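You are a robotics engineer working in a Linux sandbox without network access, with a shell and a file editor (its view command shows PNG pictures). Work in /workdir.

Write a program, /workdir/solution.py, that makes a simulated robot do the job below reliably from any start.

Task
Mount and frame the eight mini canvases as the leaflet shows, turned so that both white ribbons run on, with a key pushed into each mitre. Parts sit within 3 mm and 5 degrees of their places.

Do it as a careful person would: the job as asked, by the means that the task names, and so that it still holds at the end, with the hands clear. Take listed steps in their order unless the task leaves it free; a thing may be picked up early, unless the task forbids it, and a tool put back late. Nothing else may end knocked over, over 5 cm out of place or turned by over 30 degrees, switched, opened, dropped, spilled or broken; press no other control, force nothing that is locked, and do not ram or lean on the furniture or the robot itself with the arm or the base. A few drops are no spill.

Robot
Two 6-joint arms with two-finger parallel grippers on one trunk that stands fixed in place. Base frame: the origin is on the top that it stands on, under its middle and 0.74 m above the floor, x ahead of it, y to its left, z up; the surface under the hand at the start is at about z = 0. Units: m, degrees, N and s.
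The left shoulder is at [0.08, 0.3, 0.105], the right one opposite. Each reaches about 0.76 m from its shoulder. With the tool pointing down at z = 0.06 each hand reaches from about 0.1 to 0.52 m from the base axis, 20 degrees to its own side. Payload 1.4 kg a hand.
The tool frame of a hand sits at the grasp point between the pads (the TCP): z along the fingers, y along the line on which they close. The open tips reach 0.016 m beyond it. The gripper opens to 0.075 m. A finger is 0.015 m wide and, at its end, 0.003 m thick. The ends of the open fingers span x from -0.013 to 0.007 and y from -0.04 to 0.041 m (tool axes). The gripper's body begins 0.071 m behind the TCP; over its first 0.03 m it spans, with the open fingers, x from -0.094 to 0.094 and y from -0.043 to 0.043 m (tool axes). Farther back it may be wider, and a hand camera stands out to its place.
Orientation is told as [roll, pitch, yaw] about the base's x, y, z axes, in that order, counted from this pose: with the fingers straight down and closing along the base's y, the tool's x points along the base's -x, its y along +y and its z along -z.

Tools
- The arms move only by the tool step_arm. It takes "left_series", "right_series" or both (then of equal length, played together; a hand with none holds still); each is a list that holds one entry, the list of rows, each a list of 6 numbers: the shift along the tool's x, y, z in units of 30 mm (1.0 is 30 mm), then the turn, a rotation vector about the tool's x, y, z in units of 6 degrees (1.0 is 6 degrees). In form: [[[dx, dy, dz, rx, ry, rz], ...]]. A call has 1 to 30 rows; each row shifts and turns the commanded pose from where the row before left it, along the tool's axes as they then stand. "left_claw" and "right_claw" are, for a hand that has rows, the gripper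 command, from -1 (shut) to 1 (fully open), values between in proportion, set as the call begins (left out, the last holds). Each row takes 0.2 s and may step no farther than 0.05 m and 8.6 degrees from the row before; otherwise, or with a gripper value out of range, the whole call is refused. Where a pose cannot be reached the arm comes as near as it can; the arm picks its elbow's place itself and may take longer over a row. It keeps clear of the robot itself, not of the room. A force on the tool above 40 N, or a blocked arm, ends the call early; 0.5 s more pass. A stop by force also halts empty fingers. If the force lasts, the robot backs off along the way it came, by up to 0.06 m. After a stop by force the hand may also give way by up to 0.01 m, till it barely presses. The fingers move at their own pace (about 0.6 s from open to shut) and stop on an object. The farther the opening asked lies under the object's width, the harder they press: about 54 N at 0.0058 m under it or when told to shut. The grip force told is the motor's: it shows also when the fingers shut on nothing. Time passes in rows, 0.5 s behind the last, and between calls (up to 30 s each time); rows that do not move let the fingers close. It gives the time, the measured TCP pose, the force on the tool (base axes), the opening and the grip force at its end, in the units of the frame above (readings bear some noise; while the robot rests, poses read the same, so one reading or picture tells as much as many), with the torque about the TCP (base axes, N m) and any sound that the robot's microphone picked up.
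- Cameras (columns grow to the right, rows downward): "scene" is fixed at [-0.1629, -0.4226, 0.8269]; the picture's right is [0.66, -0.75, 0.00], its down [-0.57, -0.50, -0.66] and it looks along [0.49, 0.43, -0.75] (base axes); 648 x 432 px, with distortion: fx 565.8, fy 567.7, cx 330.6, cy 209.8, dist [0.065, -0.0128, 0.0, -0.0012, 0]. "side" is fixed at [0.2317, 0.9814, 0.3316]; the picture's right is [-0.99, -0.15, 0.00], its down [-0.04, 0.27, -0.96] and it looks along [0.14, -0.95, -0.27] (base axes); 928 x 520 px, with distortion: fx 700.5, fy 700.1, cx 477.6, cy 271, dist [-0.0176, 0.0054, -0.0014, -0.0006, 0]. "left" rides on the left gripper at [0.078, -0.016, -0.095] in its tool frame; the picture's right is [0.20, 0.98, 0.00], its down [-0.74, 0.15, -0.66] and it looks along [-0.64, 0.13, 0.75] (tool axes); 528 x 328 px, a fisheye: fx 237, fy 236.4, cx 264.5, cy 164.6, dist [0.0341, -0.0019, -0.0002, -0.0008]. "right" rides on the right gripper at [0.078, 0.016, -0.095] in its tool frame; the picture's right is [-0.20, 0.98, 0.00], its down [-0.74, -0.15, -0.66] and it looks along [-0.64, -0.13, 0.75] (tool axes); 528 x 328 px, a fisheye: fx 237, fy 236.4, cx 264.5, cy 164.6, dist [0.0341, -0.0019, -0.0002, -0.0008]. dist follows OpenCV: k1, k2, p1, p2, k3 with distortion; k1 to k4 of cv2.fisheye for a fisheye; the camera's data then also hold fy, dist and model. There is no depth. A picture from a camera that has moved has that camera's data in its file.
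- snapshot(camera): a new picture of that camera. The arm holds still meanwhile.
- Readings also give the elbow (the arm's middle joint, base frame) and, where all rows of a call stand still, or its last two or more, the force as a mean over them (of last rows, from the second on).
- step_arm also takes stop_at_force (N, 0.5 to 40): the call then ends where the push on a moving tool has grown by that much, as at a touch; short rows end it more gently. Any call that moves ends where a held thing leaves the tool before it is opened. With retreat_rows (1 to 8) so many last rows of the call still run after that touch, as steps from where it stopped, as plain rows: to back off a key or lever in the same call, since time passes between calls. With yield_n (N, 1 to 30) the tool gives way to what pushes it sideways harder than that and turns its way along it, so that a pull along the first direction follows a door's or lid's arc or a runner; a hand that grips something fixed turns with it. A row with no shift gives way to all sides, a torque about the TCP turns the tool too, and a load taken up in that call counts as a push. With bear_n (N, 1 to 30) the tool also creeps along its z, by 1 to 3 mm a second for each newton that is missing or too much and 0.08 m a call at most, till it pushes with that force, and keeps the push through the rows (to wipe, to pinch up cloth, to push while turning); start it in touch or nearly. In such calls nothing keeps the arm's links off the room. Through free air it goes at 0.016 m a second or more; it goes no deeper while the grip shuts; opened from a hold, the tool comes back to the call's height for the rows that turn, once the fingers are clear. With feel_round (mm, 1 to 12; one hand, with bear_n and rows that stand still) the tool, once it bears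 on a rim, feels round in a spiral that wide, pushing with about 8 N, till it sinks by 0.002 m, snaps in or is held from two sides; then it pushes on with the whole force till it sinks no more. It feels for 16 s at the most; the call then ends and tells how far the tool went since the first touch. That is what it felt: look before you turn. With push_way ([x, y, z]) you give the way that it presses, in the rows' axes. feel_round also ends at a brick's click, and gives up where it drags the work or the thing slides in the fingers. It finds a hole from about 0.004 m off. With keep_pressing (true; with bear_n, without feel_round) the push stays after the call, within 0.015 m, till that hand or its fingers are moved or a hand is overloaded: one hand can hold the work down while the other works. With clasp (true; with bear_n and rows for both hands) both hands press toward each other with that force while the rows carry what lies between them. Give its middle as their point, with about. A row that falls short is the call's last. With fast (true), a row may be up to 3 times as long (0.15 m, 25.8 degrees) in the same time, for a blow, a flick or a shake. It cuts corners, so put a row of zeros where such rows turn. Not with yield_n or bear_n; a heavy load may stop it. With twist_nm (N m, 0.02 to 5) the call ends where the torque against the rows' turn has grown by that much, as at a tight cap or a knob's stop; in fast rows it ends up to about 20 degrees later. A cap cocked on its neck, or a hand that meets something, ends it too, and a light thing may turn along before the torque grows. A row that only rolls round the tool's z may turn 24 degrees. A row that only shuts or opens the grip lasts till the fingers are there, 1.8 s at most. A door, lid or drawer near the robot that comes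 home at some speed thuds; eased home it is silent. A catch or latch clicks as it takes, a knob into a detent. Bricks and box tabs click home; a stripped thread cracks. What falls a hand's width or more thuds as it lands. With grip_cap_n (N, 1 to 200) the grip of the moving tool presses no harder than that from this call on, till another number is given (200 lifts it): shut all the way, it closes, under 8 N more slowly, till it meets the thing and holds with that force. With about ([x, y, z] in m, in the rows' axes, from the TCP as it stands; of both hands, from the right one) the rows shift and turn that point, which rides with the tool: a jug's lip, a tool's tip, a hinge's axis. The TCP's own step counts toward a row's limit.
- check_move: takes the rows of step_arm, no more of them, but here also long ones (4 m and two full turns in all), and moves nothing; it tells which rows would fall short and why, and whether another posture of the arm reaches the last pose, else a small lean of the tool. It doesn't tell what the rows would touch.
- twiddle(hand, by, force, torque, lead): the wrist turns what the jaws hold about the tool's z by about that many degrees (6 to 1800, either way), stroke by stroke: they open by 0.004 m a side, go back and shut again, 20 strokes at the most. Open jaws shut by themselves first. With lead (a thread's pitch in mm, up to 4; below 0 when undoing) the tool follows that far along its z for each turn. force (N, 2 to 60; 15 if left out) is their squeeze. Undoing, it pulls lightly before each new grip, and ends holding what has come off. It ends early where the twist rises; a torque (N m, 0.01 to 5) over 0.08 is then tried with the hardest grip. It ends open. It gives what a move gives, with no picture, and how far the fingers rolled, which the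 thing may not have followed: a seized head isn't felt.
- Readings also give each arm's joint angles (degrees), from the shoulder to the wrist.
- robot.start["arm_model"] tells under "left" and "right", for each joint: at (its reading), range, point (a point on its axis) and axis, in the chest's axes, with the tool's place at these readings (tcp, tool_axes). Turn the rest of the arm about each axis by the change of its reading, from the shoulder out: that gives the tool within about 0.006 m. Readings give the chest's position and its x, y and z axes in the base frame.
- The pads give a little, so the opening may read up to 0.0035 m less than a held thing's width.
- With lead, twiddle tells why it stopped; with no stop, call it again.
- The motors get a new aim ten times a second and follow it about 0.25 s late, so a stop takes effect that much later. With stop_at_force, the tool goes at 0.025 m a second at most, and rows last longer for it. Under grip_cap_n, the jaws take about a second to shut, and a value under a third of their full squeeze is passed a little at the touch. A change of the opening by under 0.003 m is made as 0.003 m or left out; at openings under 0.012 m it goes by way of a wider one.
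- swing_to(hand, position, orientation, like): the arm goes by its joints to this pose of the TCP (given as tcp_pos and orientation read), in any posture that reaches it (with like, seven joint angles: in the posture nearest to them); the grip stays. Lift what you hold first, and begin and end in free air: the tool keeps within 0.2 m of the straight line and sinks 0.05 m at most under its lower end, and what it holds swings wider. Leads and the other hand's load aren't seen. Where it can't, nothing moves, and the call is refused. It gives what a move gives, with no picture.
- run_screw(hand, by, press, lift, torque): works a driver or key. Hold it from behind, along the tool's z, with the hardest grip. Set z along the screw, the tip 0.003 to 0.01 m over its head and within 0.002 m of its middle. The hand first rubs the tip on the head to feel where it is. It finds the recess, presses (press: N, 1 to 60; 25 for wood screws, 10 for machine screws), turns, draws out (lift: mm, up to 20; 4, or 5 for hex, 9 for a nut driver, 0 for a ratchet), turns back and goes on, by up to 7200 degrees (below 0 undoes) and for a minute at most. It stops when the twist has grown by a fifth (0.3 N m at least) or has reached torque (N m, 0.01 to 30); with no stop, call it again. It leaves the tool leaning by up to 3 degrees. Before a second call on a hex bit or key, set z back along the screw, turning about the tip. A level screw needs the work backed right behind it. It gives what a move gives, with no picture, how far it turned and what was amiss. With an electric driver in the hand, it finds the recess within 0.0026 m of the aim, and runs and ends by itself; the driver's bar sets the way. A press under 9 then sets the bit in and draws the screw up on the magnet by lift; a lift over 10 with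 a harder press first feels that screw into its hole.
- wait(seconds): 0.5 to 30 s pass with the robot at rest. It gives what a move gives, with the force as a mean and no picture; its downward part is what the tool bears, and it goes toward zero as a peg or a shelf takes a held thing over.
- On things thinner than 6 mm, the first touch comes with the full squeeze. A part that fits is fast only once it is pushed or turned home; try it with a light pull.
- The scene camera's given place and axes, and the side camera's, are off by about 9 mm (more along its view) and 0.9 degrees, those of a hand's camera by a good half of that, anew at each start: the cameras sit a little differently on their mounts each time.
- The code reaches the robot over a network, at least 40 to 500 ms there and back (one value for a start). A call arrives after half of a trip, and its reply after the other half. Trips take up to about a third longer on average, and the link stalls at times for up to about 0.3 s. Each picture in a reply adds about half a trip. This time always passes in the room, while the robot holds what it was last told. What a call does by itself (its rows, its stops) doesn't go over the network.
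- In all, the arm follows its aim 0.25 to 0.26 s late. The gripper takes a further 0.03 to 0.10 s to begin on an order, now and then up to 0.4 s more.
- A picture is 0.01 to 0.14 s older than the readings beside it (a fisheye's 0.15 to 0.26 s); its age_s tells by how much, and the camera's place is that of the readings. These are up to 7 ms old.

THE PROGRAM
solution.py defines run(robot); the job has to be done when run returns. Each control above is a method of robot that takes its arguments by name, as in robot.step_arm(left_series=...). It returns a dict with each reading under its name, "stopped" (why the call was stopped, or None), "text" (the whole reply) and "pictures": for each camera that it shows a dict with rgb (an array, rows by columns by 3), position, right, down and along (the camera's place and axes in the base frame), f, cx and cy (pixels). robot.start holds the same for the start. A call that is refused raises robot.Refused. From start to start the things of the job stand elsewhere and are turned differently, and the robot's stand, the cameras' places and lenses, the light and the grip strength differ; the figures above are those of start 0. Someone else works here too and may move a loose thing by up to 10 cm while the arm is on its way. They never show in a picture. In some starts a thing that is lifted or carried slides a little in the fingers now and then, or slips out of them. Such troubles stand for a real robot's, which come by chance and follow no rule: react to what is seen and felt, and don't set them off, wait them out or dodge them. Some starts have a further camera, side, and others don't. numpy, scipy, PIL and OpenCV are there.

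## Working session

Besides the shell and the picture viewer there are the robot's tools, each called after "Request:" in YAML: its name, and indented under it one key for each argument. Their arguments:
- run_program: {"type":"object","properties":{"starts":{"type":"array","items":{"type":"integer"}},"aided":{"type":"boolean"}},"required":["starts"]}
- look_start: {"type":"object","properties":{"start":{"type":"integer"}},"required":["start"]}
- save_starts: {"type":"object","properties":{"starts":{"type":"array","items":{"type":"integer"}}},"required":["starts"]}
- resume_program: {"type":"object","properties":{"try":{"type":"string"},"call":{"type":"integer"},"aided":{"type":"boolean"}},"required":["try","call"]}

Start 0 reads:
time_s: 0.0
left_tcp_pos: [0.4002, 0.2924, 0.1165]
left_orientation: [-1.0, -0.2, 0.3]
left_ft_force: [0.6, 0.5, 0.0]
left_moment: [-0.03, 0.01, 0.0]
left_grip_width: 0.0749
left_gripper_force: 0.0
left_joint angles: [0.7, 25.0, 0.0, 76.0, 78.9, 89.0, 1.0]
left_elbow: [0.1909, 0.298, 0.3439]
right_tcp_pos: [0.399, -0.2927, 0.1261]
right_orientation: [1.3, 0.2, -0.6]
right_ft_force: [0.1, 0.1, 0.1]
right_moment: [0.02, -0.02, 0.02]
right_grip_width: 0.0749
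right_gripper_force: 0.1
right_joint angles: [0.5, 25.2, 0.0, 73.5, 81.5, 88.7, 1.0]
right_elbow: [0.1921, -0.2992, 0.3439]
chest position: [-0.0001, -0.0001, 0.1048]
chest axes: [[1.0, 0.0, 0.0], [0.0, 1.0, 0.0], [0.0, 0.0, 1.0]]
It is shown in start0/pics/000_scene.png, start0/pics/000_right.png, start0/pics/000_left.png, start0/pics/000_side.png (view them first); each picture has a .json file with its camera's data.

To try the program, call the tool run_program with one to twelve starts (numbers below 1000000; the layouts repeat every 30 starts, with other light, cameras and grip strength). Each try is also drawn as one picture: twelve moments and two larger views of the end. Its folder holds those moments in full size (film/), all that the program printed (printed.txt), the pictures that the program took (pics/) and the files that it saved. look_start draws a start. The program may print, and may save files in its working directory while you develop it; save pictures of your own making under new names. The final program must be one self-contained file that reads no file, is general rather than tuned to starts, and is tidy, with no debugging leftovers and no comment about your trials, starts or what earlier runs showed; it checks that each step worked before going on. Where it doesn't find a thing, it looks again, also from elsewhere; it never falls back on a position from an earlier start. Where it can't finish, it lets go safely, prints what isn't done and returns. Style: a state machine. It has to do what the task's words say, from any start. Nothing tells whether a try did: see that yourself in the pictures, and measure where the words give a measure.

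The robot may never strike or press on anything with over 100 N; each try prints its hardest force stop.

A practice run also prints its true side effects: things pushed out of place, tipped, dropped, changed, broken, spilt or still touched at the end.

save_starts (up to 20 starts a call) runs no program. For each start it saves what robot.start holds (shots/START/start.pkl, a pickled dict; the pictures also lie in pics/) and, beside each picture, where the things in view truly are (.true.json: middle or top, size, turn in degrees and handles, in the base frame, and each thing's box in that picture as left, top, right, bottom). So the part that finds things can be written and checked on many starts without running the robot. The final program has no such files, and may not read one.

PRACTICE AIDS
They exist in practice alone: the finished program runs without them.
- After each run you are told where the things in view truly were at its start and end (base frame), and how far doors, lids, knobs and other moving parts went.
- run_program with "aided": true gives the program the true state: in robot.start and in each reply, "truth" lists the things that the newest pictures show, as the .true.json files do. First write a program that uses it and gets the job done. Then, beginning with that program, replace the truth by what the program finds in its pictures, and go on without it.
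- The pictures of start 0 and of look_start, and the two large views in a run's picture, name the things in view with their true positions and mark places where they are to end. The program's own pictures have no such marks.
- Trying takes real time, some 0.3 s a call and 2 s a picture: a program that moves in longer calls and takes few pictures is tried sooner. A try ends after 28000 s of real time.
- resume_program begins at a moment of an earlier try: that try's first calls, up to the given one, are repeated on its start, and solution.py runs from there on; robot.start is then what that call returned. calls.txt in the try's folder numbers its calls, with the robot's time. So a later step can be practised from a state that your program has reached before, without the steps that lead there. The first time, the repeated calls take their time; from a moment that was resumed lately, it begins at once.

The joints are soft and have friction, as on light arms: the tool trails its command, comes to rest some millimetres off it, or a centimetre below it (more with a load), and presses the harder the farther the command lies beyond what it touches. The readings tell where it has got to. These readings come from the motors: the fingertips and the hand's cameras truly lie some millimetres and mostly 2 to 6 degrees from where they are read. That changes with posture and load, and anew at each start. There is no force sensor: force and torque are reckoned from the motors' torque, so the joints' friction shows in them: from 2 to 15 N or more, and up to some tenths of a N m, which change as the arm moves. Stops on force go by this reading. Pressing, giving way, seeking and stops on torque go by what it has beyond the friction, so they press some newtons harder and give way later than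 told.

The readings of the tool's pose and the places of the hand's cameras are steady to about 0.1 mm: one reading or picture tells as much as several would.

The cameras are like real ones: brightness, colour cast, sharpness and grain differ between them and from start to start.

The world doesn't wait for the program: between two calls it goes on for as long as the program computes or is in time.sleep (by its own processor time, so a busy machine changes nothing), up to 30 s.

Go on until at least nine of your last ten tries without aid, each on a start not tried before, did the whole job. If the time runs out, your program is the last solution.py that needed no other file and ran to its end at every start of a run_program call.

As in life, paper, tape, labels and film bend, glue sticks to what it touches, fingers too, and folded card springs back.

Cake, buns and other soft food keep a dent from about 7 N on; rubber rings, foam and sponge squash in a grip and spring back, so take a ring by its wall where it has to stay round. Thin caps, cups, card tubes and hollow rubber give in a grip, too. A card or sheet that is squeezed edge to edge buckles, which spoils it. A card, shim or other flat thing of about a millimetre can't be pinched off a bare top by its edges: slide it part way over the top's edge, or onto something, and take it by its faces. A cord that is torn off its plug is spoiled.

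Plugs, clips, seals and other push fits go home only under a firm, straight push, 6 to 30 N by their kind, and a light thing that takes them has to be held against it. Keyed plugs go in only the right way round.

```bash
cd /workdir; ls -laR . | head -50; nproc; free -g; python3 --version; python3 -c "import cv2, scipy, numpy; print(cv2.__version__, scipy.__version__, numpy.__version__)"
```

```text
.:
total 16
drwxr-xr-x  4 agent agent 4096 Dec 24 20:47 .
drwxr-xr-x 22 root  root  4096 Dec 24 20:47 ..
drwxr-xr-x  2 agent agent 4096 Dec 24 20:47 pics
drwxr-xr-x  3 agent agent 4096 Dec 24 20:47 start0

./pics:
total 8
drwxr-xr-x 2 agent agent 4096 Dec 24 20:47 .
drwxr-xr-x 4 agent agent 4096 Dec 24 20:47 ..

./start0:
total 12
drwxr-xr-x 3 agent agent 4096 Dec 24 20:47 .
drwxr-xr-x 4 agent agent 4096 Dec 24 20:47 ..
drwxr-xr-x 2 agent agent 4096 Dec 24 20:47 pics

./start0/pics:
total 1644
drwxr-xr-x 2 agent agent   4096 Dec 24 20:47 .
drwxr-xr-x 3 agent agent   4096 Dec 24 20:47 ..
-rw-r--r-- 1 agent agent    275 Jan  1  1970 000_left.json
-rw-r--r-- 1 agent agent 250989 Jan  1  1970 000_left.png
-rw-r--r-- 1 agent agent    276 Jan  1  1970 000_right.json
-rw-r--r-- 1 agent agent 258880 Jan  1  1970 000_right.png
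-rw-r--r-- 1 agent agent    272 Jan  1  1970 000_scene.json
-rw-r--r-- 1 agent agent 428337 Jan  1  1970 000_scene.png
-rw-r--r-- 1 agent agent    279 Jan  1  1970 000_side.json
-rw-r--r-- 1 agent agent 711803 Jan  1  1970 000_side.png
2
               total        used        free      shared  buff/cache   available
Mem:               3           0           3           0           0           3
Swap:              0           0           0
Python 3.13.15
4.12.0 1.16.1 2.3.5
```

View /workdir/start0/pics/000_scene.png

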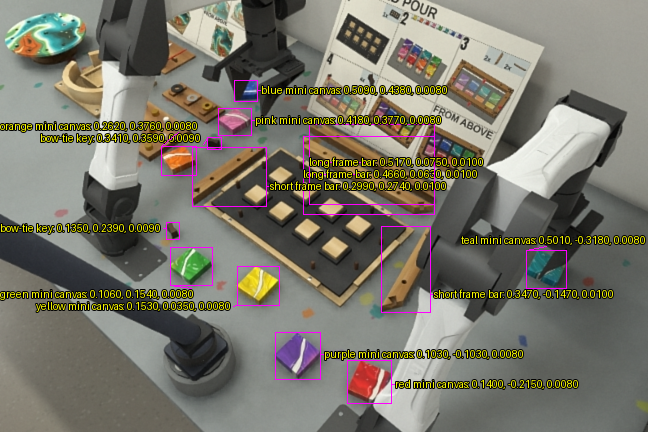

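View /workdir/start0/pics/000_right.png

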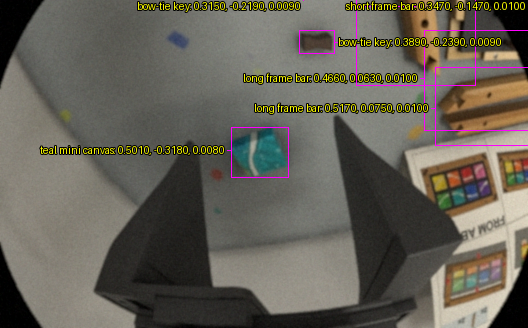

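View /workdir/start0/pics/000_left.png

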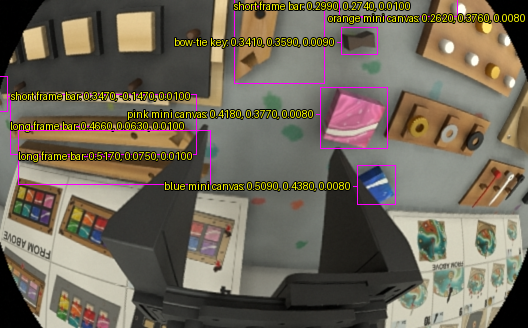

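View /workdir/start0/pics/000_side.png

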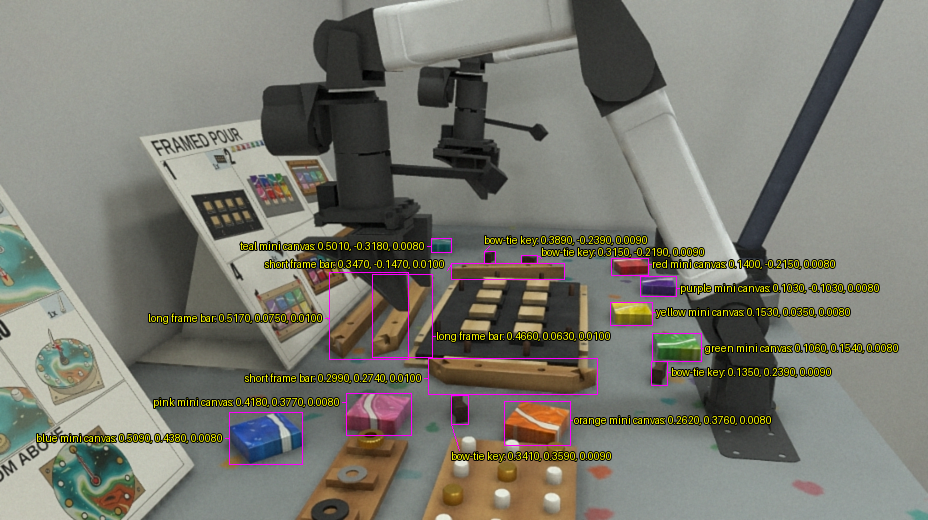

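Request:
save_starts:
  starts: [0,1,2,3,4,5,6,7,8,9,10,11,12,13,14,15,16,17,18,19]

```text
shots/0: start.pkl, pics/000_scene.true.json, pics/000_right.true.json, pics/000_left.true.json, pics/000_side.true.json
shots/1: start.pkl, pics/000_scene.true.json, pics/000_right.true.json, pics/000_left.true.json, pics/000_side.true.json
shots/2: start.pkl, pics/000_scene.true.json, pics/000_right.true.json, pics/000_left.true.json, pics/000_side.true.json
shots/3: start.pkl, pics/000_scene.true.json, pics/000_right.true.json, pics/000_left.true.json, pics/000_side.true.json
shots/4: start.pkl, pics/000_scene.true.json, pics/000_right.true.json, pics/000_left.true.json, pics/000_side.true.json
shots/5: start.pkl, pics/000_scene.true.json, pics/000_right.true.json, pics/000_left.true.json, pics/000_side.true.json
shots/6: start.pkl, pics/000_scene.true.json, pics/000_right.true.json, pics/000_left.true.json, pics/000_side.true.json
shots/7: start.pkl, pics/000_scene.true.json, pics/000_right.true.json, pics/000_left.true.json, pics/000_side.true.json
shots/8: start.pkl, pics/000_scene.true.json, pics/000_right.true.json, pics/000_left.true.json, pics/000_side.true.json
shots/9: start.pkl, pics/000_scene.true.json, pics/000_right.true.json, pics/000_left.true.json, pics/000_side.true.json
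shots/10: start.pkl, pics/000_scene.true.json, pics/000_right.true.json, pics/000_left.true.json, pics/000_side.true.json
shots/11: start.pkl, pics/000_scene.true.json, pics/000_right.true.json, pics/000_left.true.json, pics/000_side.true.json
shots/12: start.pkl, pics/000_scene.true.json, pics/000_right.true.json, pics/000_left.true.json, pics/000_side.true.json
shots/13: start.pkl, pics/000_scene.true.json, pics/000_right.true.json, pics/000_left.true.json, pics/000_side.true.json
shots/14: start.pkl, pics/000_scene.true.json, pics/000_right.true.json, pics/000_left.true.json, pics/000_side.true.json
shots/15: start.pkl, pics/000_scene.true.json, pics/000_right.true.json, pics/000_left.true.json, pics/000_side.true.json
shots/16: start.pkl, pics/000_scene.true.json, pics/000_right.true.json, pics/000_left.true.json, pics/000_side.true.json
shots/17: start.pkl, pics/000_scene.true.json, pics/000_right.true.json, pics/000_left.true.json, pics/000_side.true.json
shots/18: start.pkl, pics/000_scene.true.json, pics/000_right.true.json, pics/000_left.true.json, pics/000_side.true.json
shots/19: start.pkl, pics/000_scene.true.json, pics/000_right.true.json, pics/000_left.true.json, pics/000_side.true.json
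```

```bash
cd /workdir; cat start0/pics/*.json; pip list 2>/dev/null
```

```text
{"position": [0.3224, 0.2783, 0.2119], "right": [-0.2089, 0.9778, -0.0177], "down": [0.7357, 0.169, 0.6558], "along": [0.6442, 0.124, -0.7546], "f": 237.0, "cx": 264.5, "cy": 164.6, "fy": 236.4, "dist": [0.0341, -0.0019, -0.0002, -0.0008], "model": "fisheye", "age_s": 0.229}{"position": [0.3213, -0.2784, 0.2219], "right": [0.2127, 0.9769, 0.0209], "down": [0.7388, -0.1748, 0.6508], "along": [0.6394, -0.123, -0.759], "f": 237.0, "cx": 264.5, "cy": 164.6, "fy": 236.4, "dist": [0.0341, -0.0019, -0.0002, -0.0008], "model": "fisheye", "age_s": 0.207}{"position": [-0.1629, -0.4226, 0.8269], "right": [0.6603, -0.751, 0.0], "down": [-0.5667, -0.4983, -0.6562], "along": [0.4928, 0.4333, -0.7546], "f": 565.8, "cx": 330.6, "cy": 209.8, "fy": 567.7, "dist": [0.065, -0.0128, 0.0, -0.0012, 0], "model": "radial", "age_s": 0.1}{"position": [0.2317, 0.9814, 0.3316], "right": [-0.9893, -0.1458, 0.0], "down": [-0.0391, 0.2651, -0.9634], "along": [0.1405, -0.9531, -0.2679], "f": 700.5, "cx": 477.6, "cy": 271.0, "fy": 700.1, "dist": [-0.0176, 0.0054, -0.0014, -0.0006, 0], "model": "radial", "age_s": 0.057}
```

```bash
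cd /workdir; python3 -c "
import sys, site; print(site.getsitepackages())
import os
for p in site.getsitepackages(): print(os.listdir(p))
"; mkdir -p v; python3 -c "
import cv2
im=cv2.imread('shots/0/pics/000_scene.png')
cv2.imwrite('v/a.png',cv2.resize(im[0:330,170:560],None,fx=4,fy=4,interpolation=cv2.INTER_CUBIC))
im=cv2.imread('shots/0/pics/000_side.png')
cv2.imwrite('v/b.png',cv2.resize(im[110:480,130:720],None,fx=3,fy=3,interpolation=cv2.INTER_CUBIC))
"
```

```text
['numpy.libs', 'mujoco', 'glfw', 'absl', 'numpy', 'mujoco.libs', 'pyopengl-3.1.10.dist-info', 'scipy', 'scipy-1.16.1.dist-info', 'pillow-12.3.0.dist-info', 'fsspec-2024.12.0.dist-info', 'fsspec', 'numpy-2.3.5.dist-info', 'importlib_resources', 'absl_py-2.2.2.dist-info', 'etils', 'glfw-2.10.0.dist-info', 'OpenGL', 'zipp', 'mujoco-3.10.0.dist-info', '__pycache__', 'PIL', 'pillow.libs', 'etils-1.12.0.dist-info', 'typing_extensions-4.15.0.dist-info', 'typing_extensions.py', 'importlib_resources-6.4.4.dist-info', 'zipp-3.21.0.dist-info', 'scipy.libs']
```

View /workdir/v/a.png

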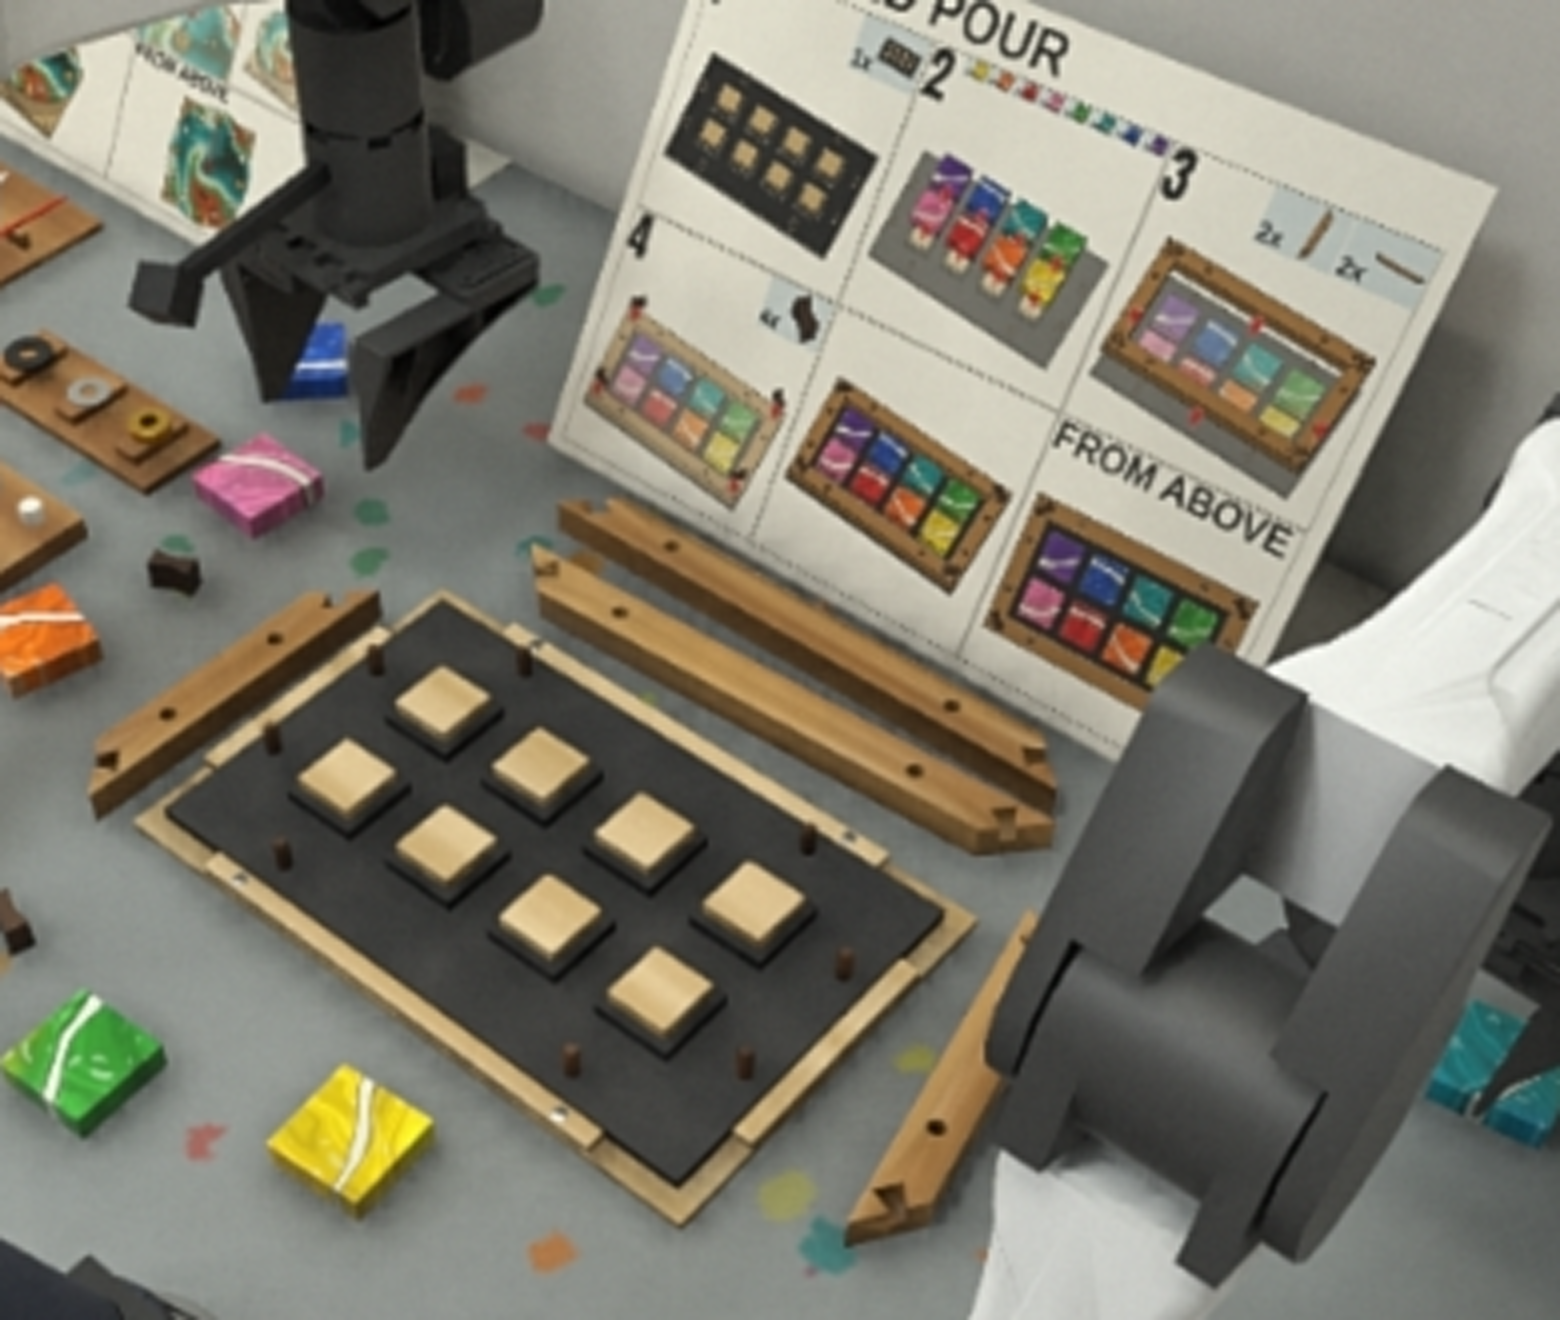

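View /workdir/v/b.png

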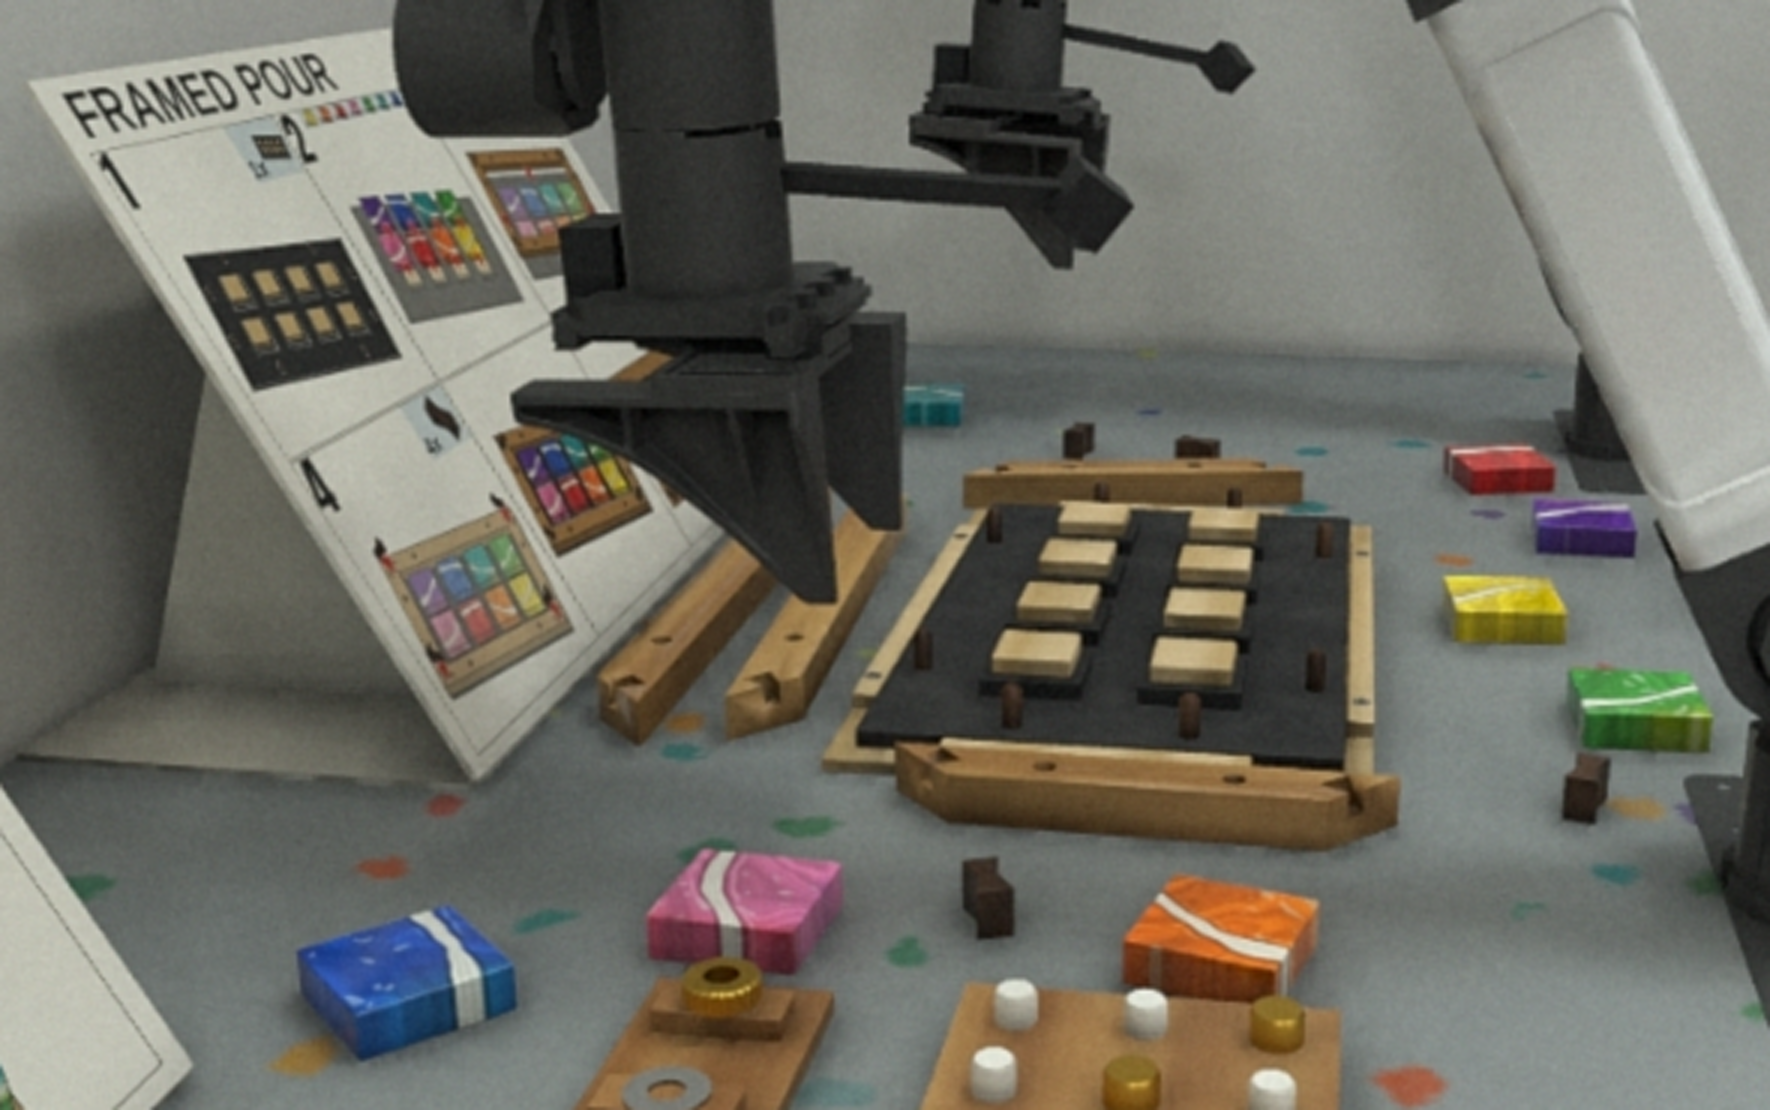

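```bash
cd /workdir; python3 -c "
import cv2,numpy as np
for b in range(0,20,6):
    ims=[cv2.imread(f'shots/{i}/pics/000_scene.png') for i in range(b,min(b+6,20))]
    print([i.shape for i in ims])
    while len(ims)<6: ims.append(ims[0]*0)
    ims=[cv2.resize(i,(648,432)) for i in ims]
    cv2.imwrite(f'v/m{b}.png',np.vstack([np.hstack(ims[:3]),np.hstack(ims[3:])]))
"
```

```text
[(432, 648, 3), (432, 648, 3), (432, 648, 3), (432, 648, 3), (432, 648, 3), (432, 648, 3)]
[(432, 648, 3), (432, 648, 3), (432, 648, 3), (432, 648, 3), (432, 648, 3), (432, 648, 3)]
[(432, 648, 3), (432, 648, 3), (432, 648, 3), (432, 648, 3), (432, 648, 3), (432, 648, 3)]
[(432, 648, 3), (432, 648, 3)]
```

View /workdir/v/m0.png

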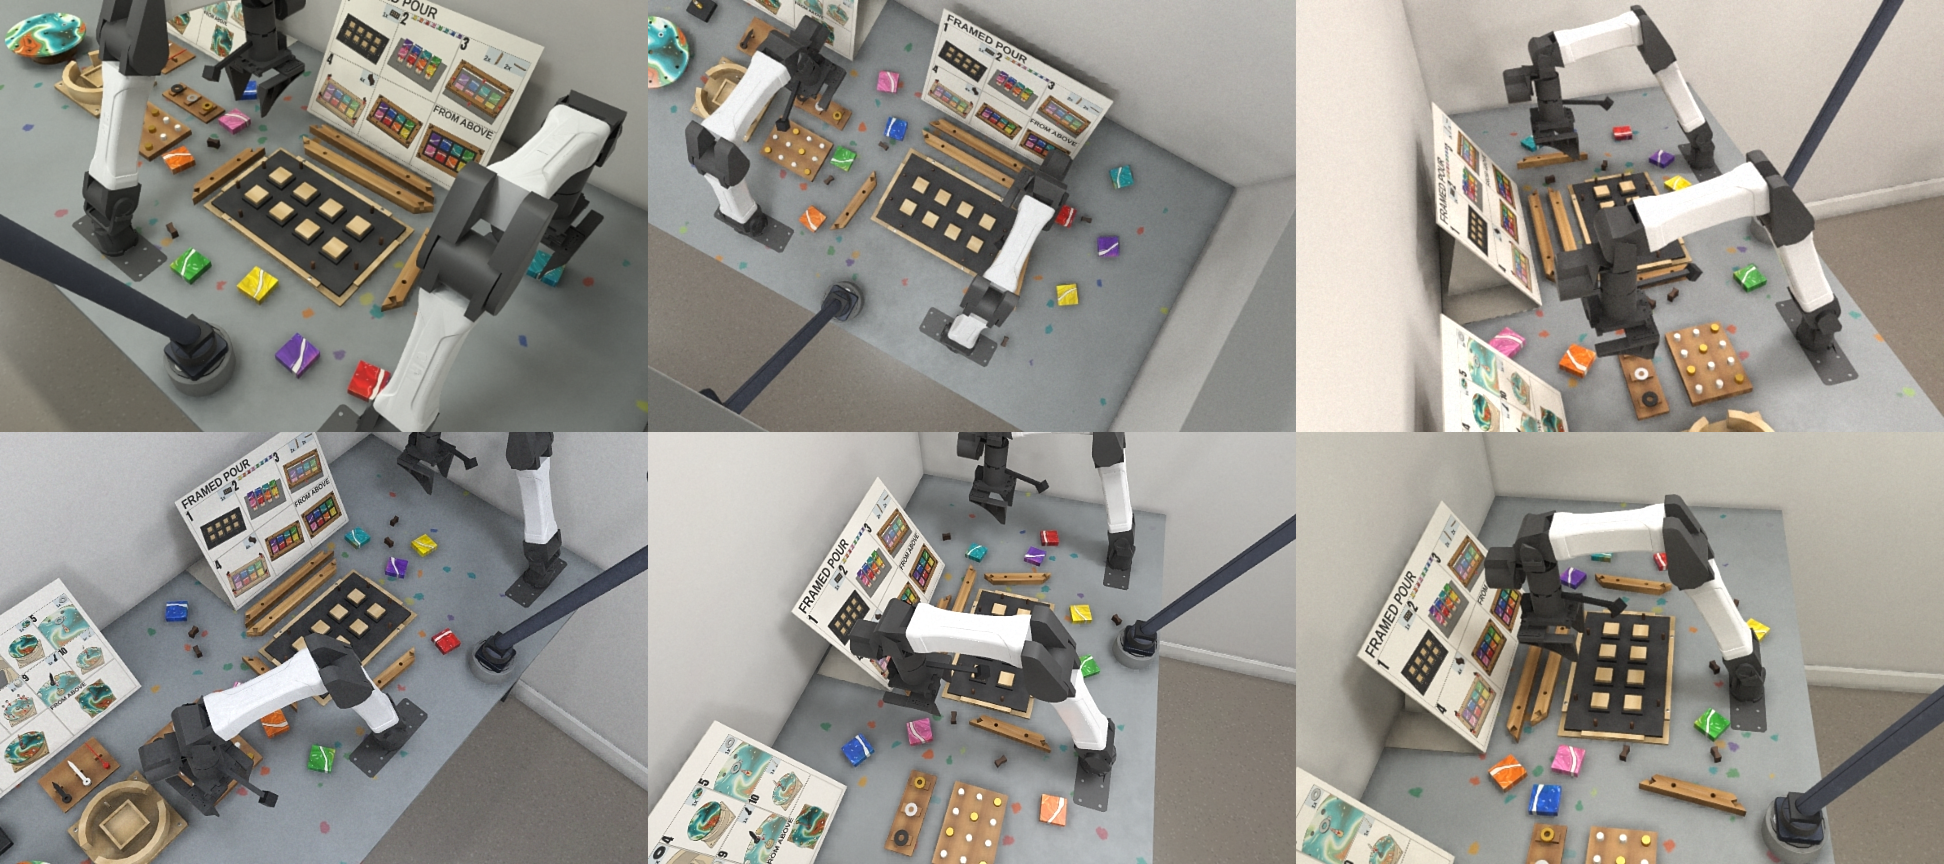

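View /workdir/v/m6.png

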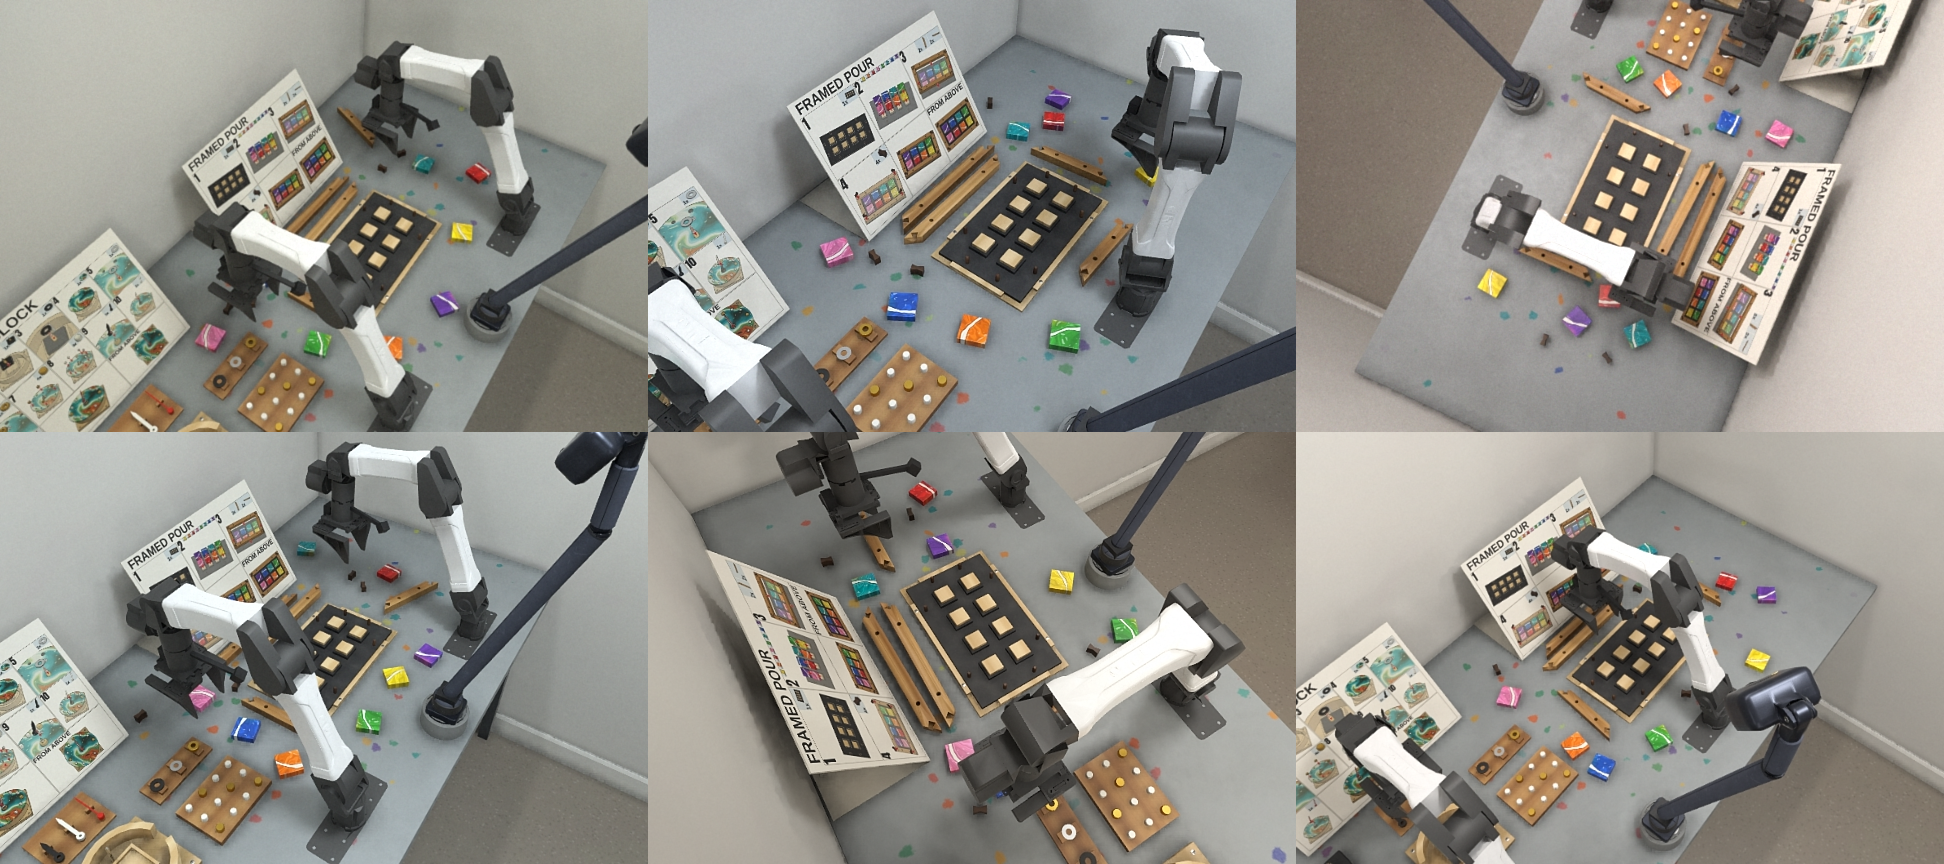

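View /workdir/v/m12.png

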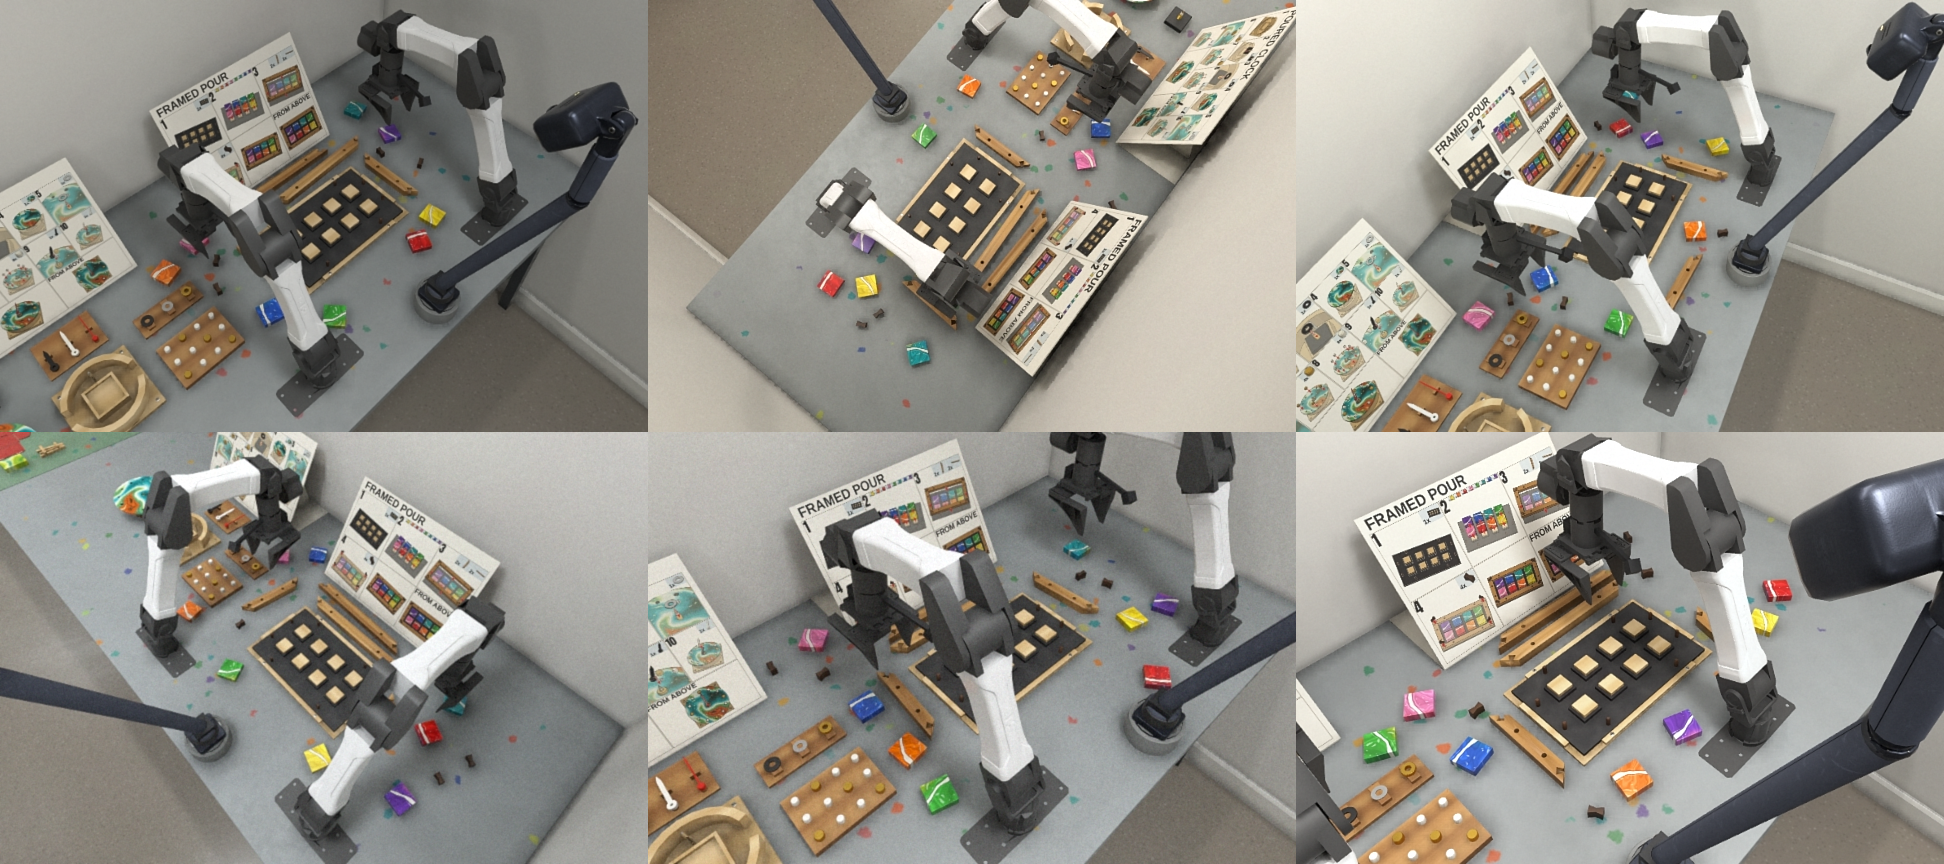

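Request:
look_start:
  start: 7

```text
time_s: 0.0
left_tcp_pos: [0.3997, 0.2932, 0.1065]
left_orientation: [-1.0, -0.2, 0.4]
left_ft_force: [0.1, -0.6, 1.1]
left_moment: [-0.01, 0.01, -0.01]
left_grip_width: 0.075
left_gripper_force: 0.1
left_joint angles: [0.5, 24.8, 0.0, 78.5, 76.5, 89.0, 0.9]
left_elbow: [0.191, 0.2992, 0.3451]
right_tcp_pos: [0.1572, -0.5381, 0.1233]
right_orientation: [0.8, 1.1, -0.8]
right_ft_force: [-0.8, 0.8, -0.3]
right_moment: [0.0, 0.0, 0.01]
right_grip_width: 0.075
right_gripper_force: 0.1
right_joint angles: [-59.1, 2.3, 0.0, 102.9, 76.1, 90.5, -58.3]
right_elbow: [0.076, -0.3259, 0.3691]
chest position: [-0.0002, 0.0001, 0.105]
chest axes: [[1.0, 0.0, 0.0], [0.0, 1.0, 0.0], [0.0, 0.0, 1.0]]
pictures: runs/002_start7/pics/000_scene.png, runs/002_start7/pics/000_right.png, runs/002_start7/pics/000_left.png, runs/002_start7/pics/000_side.png
```

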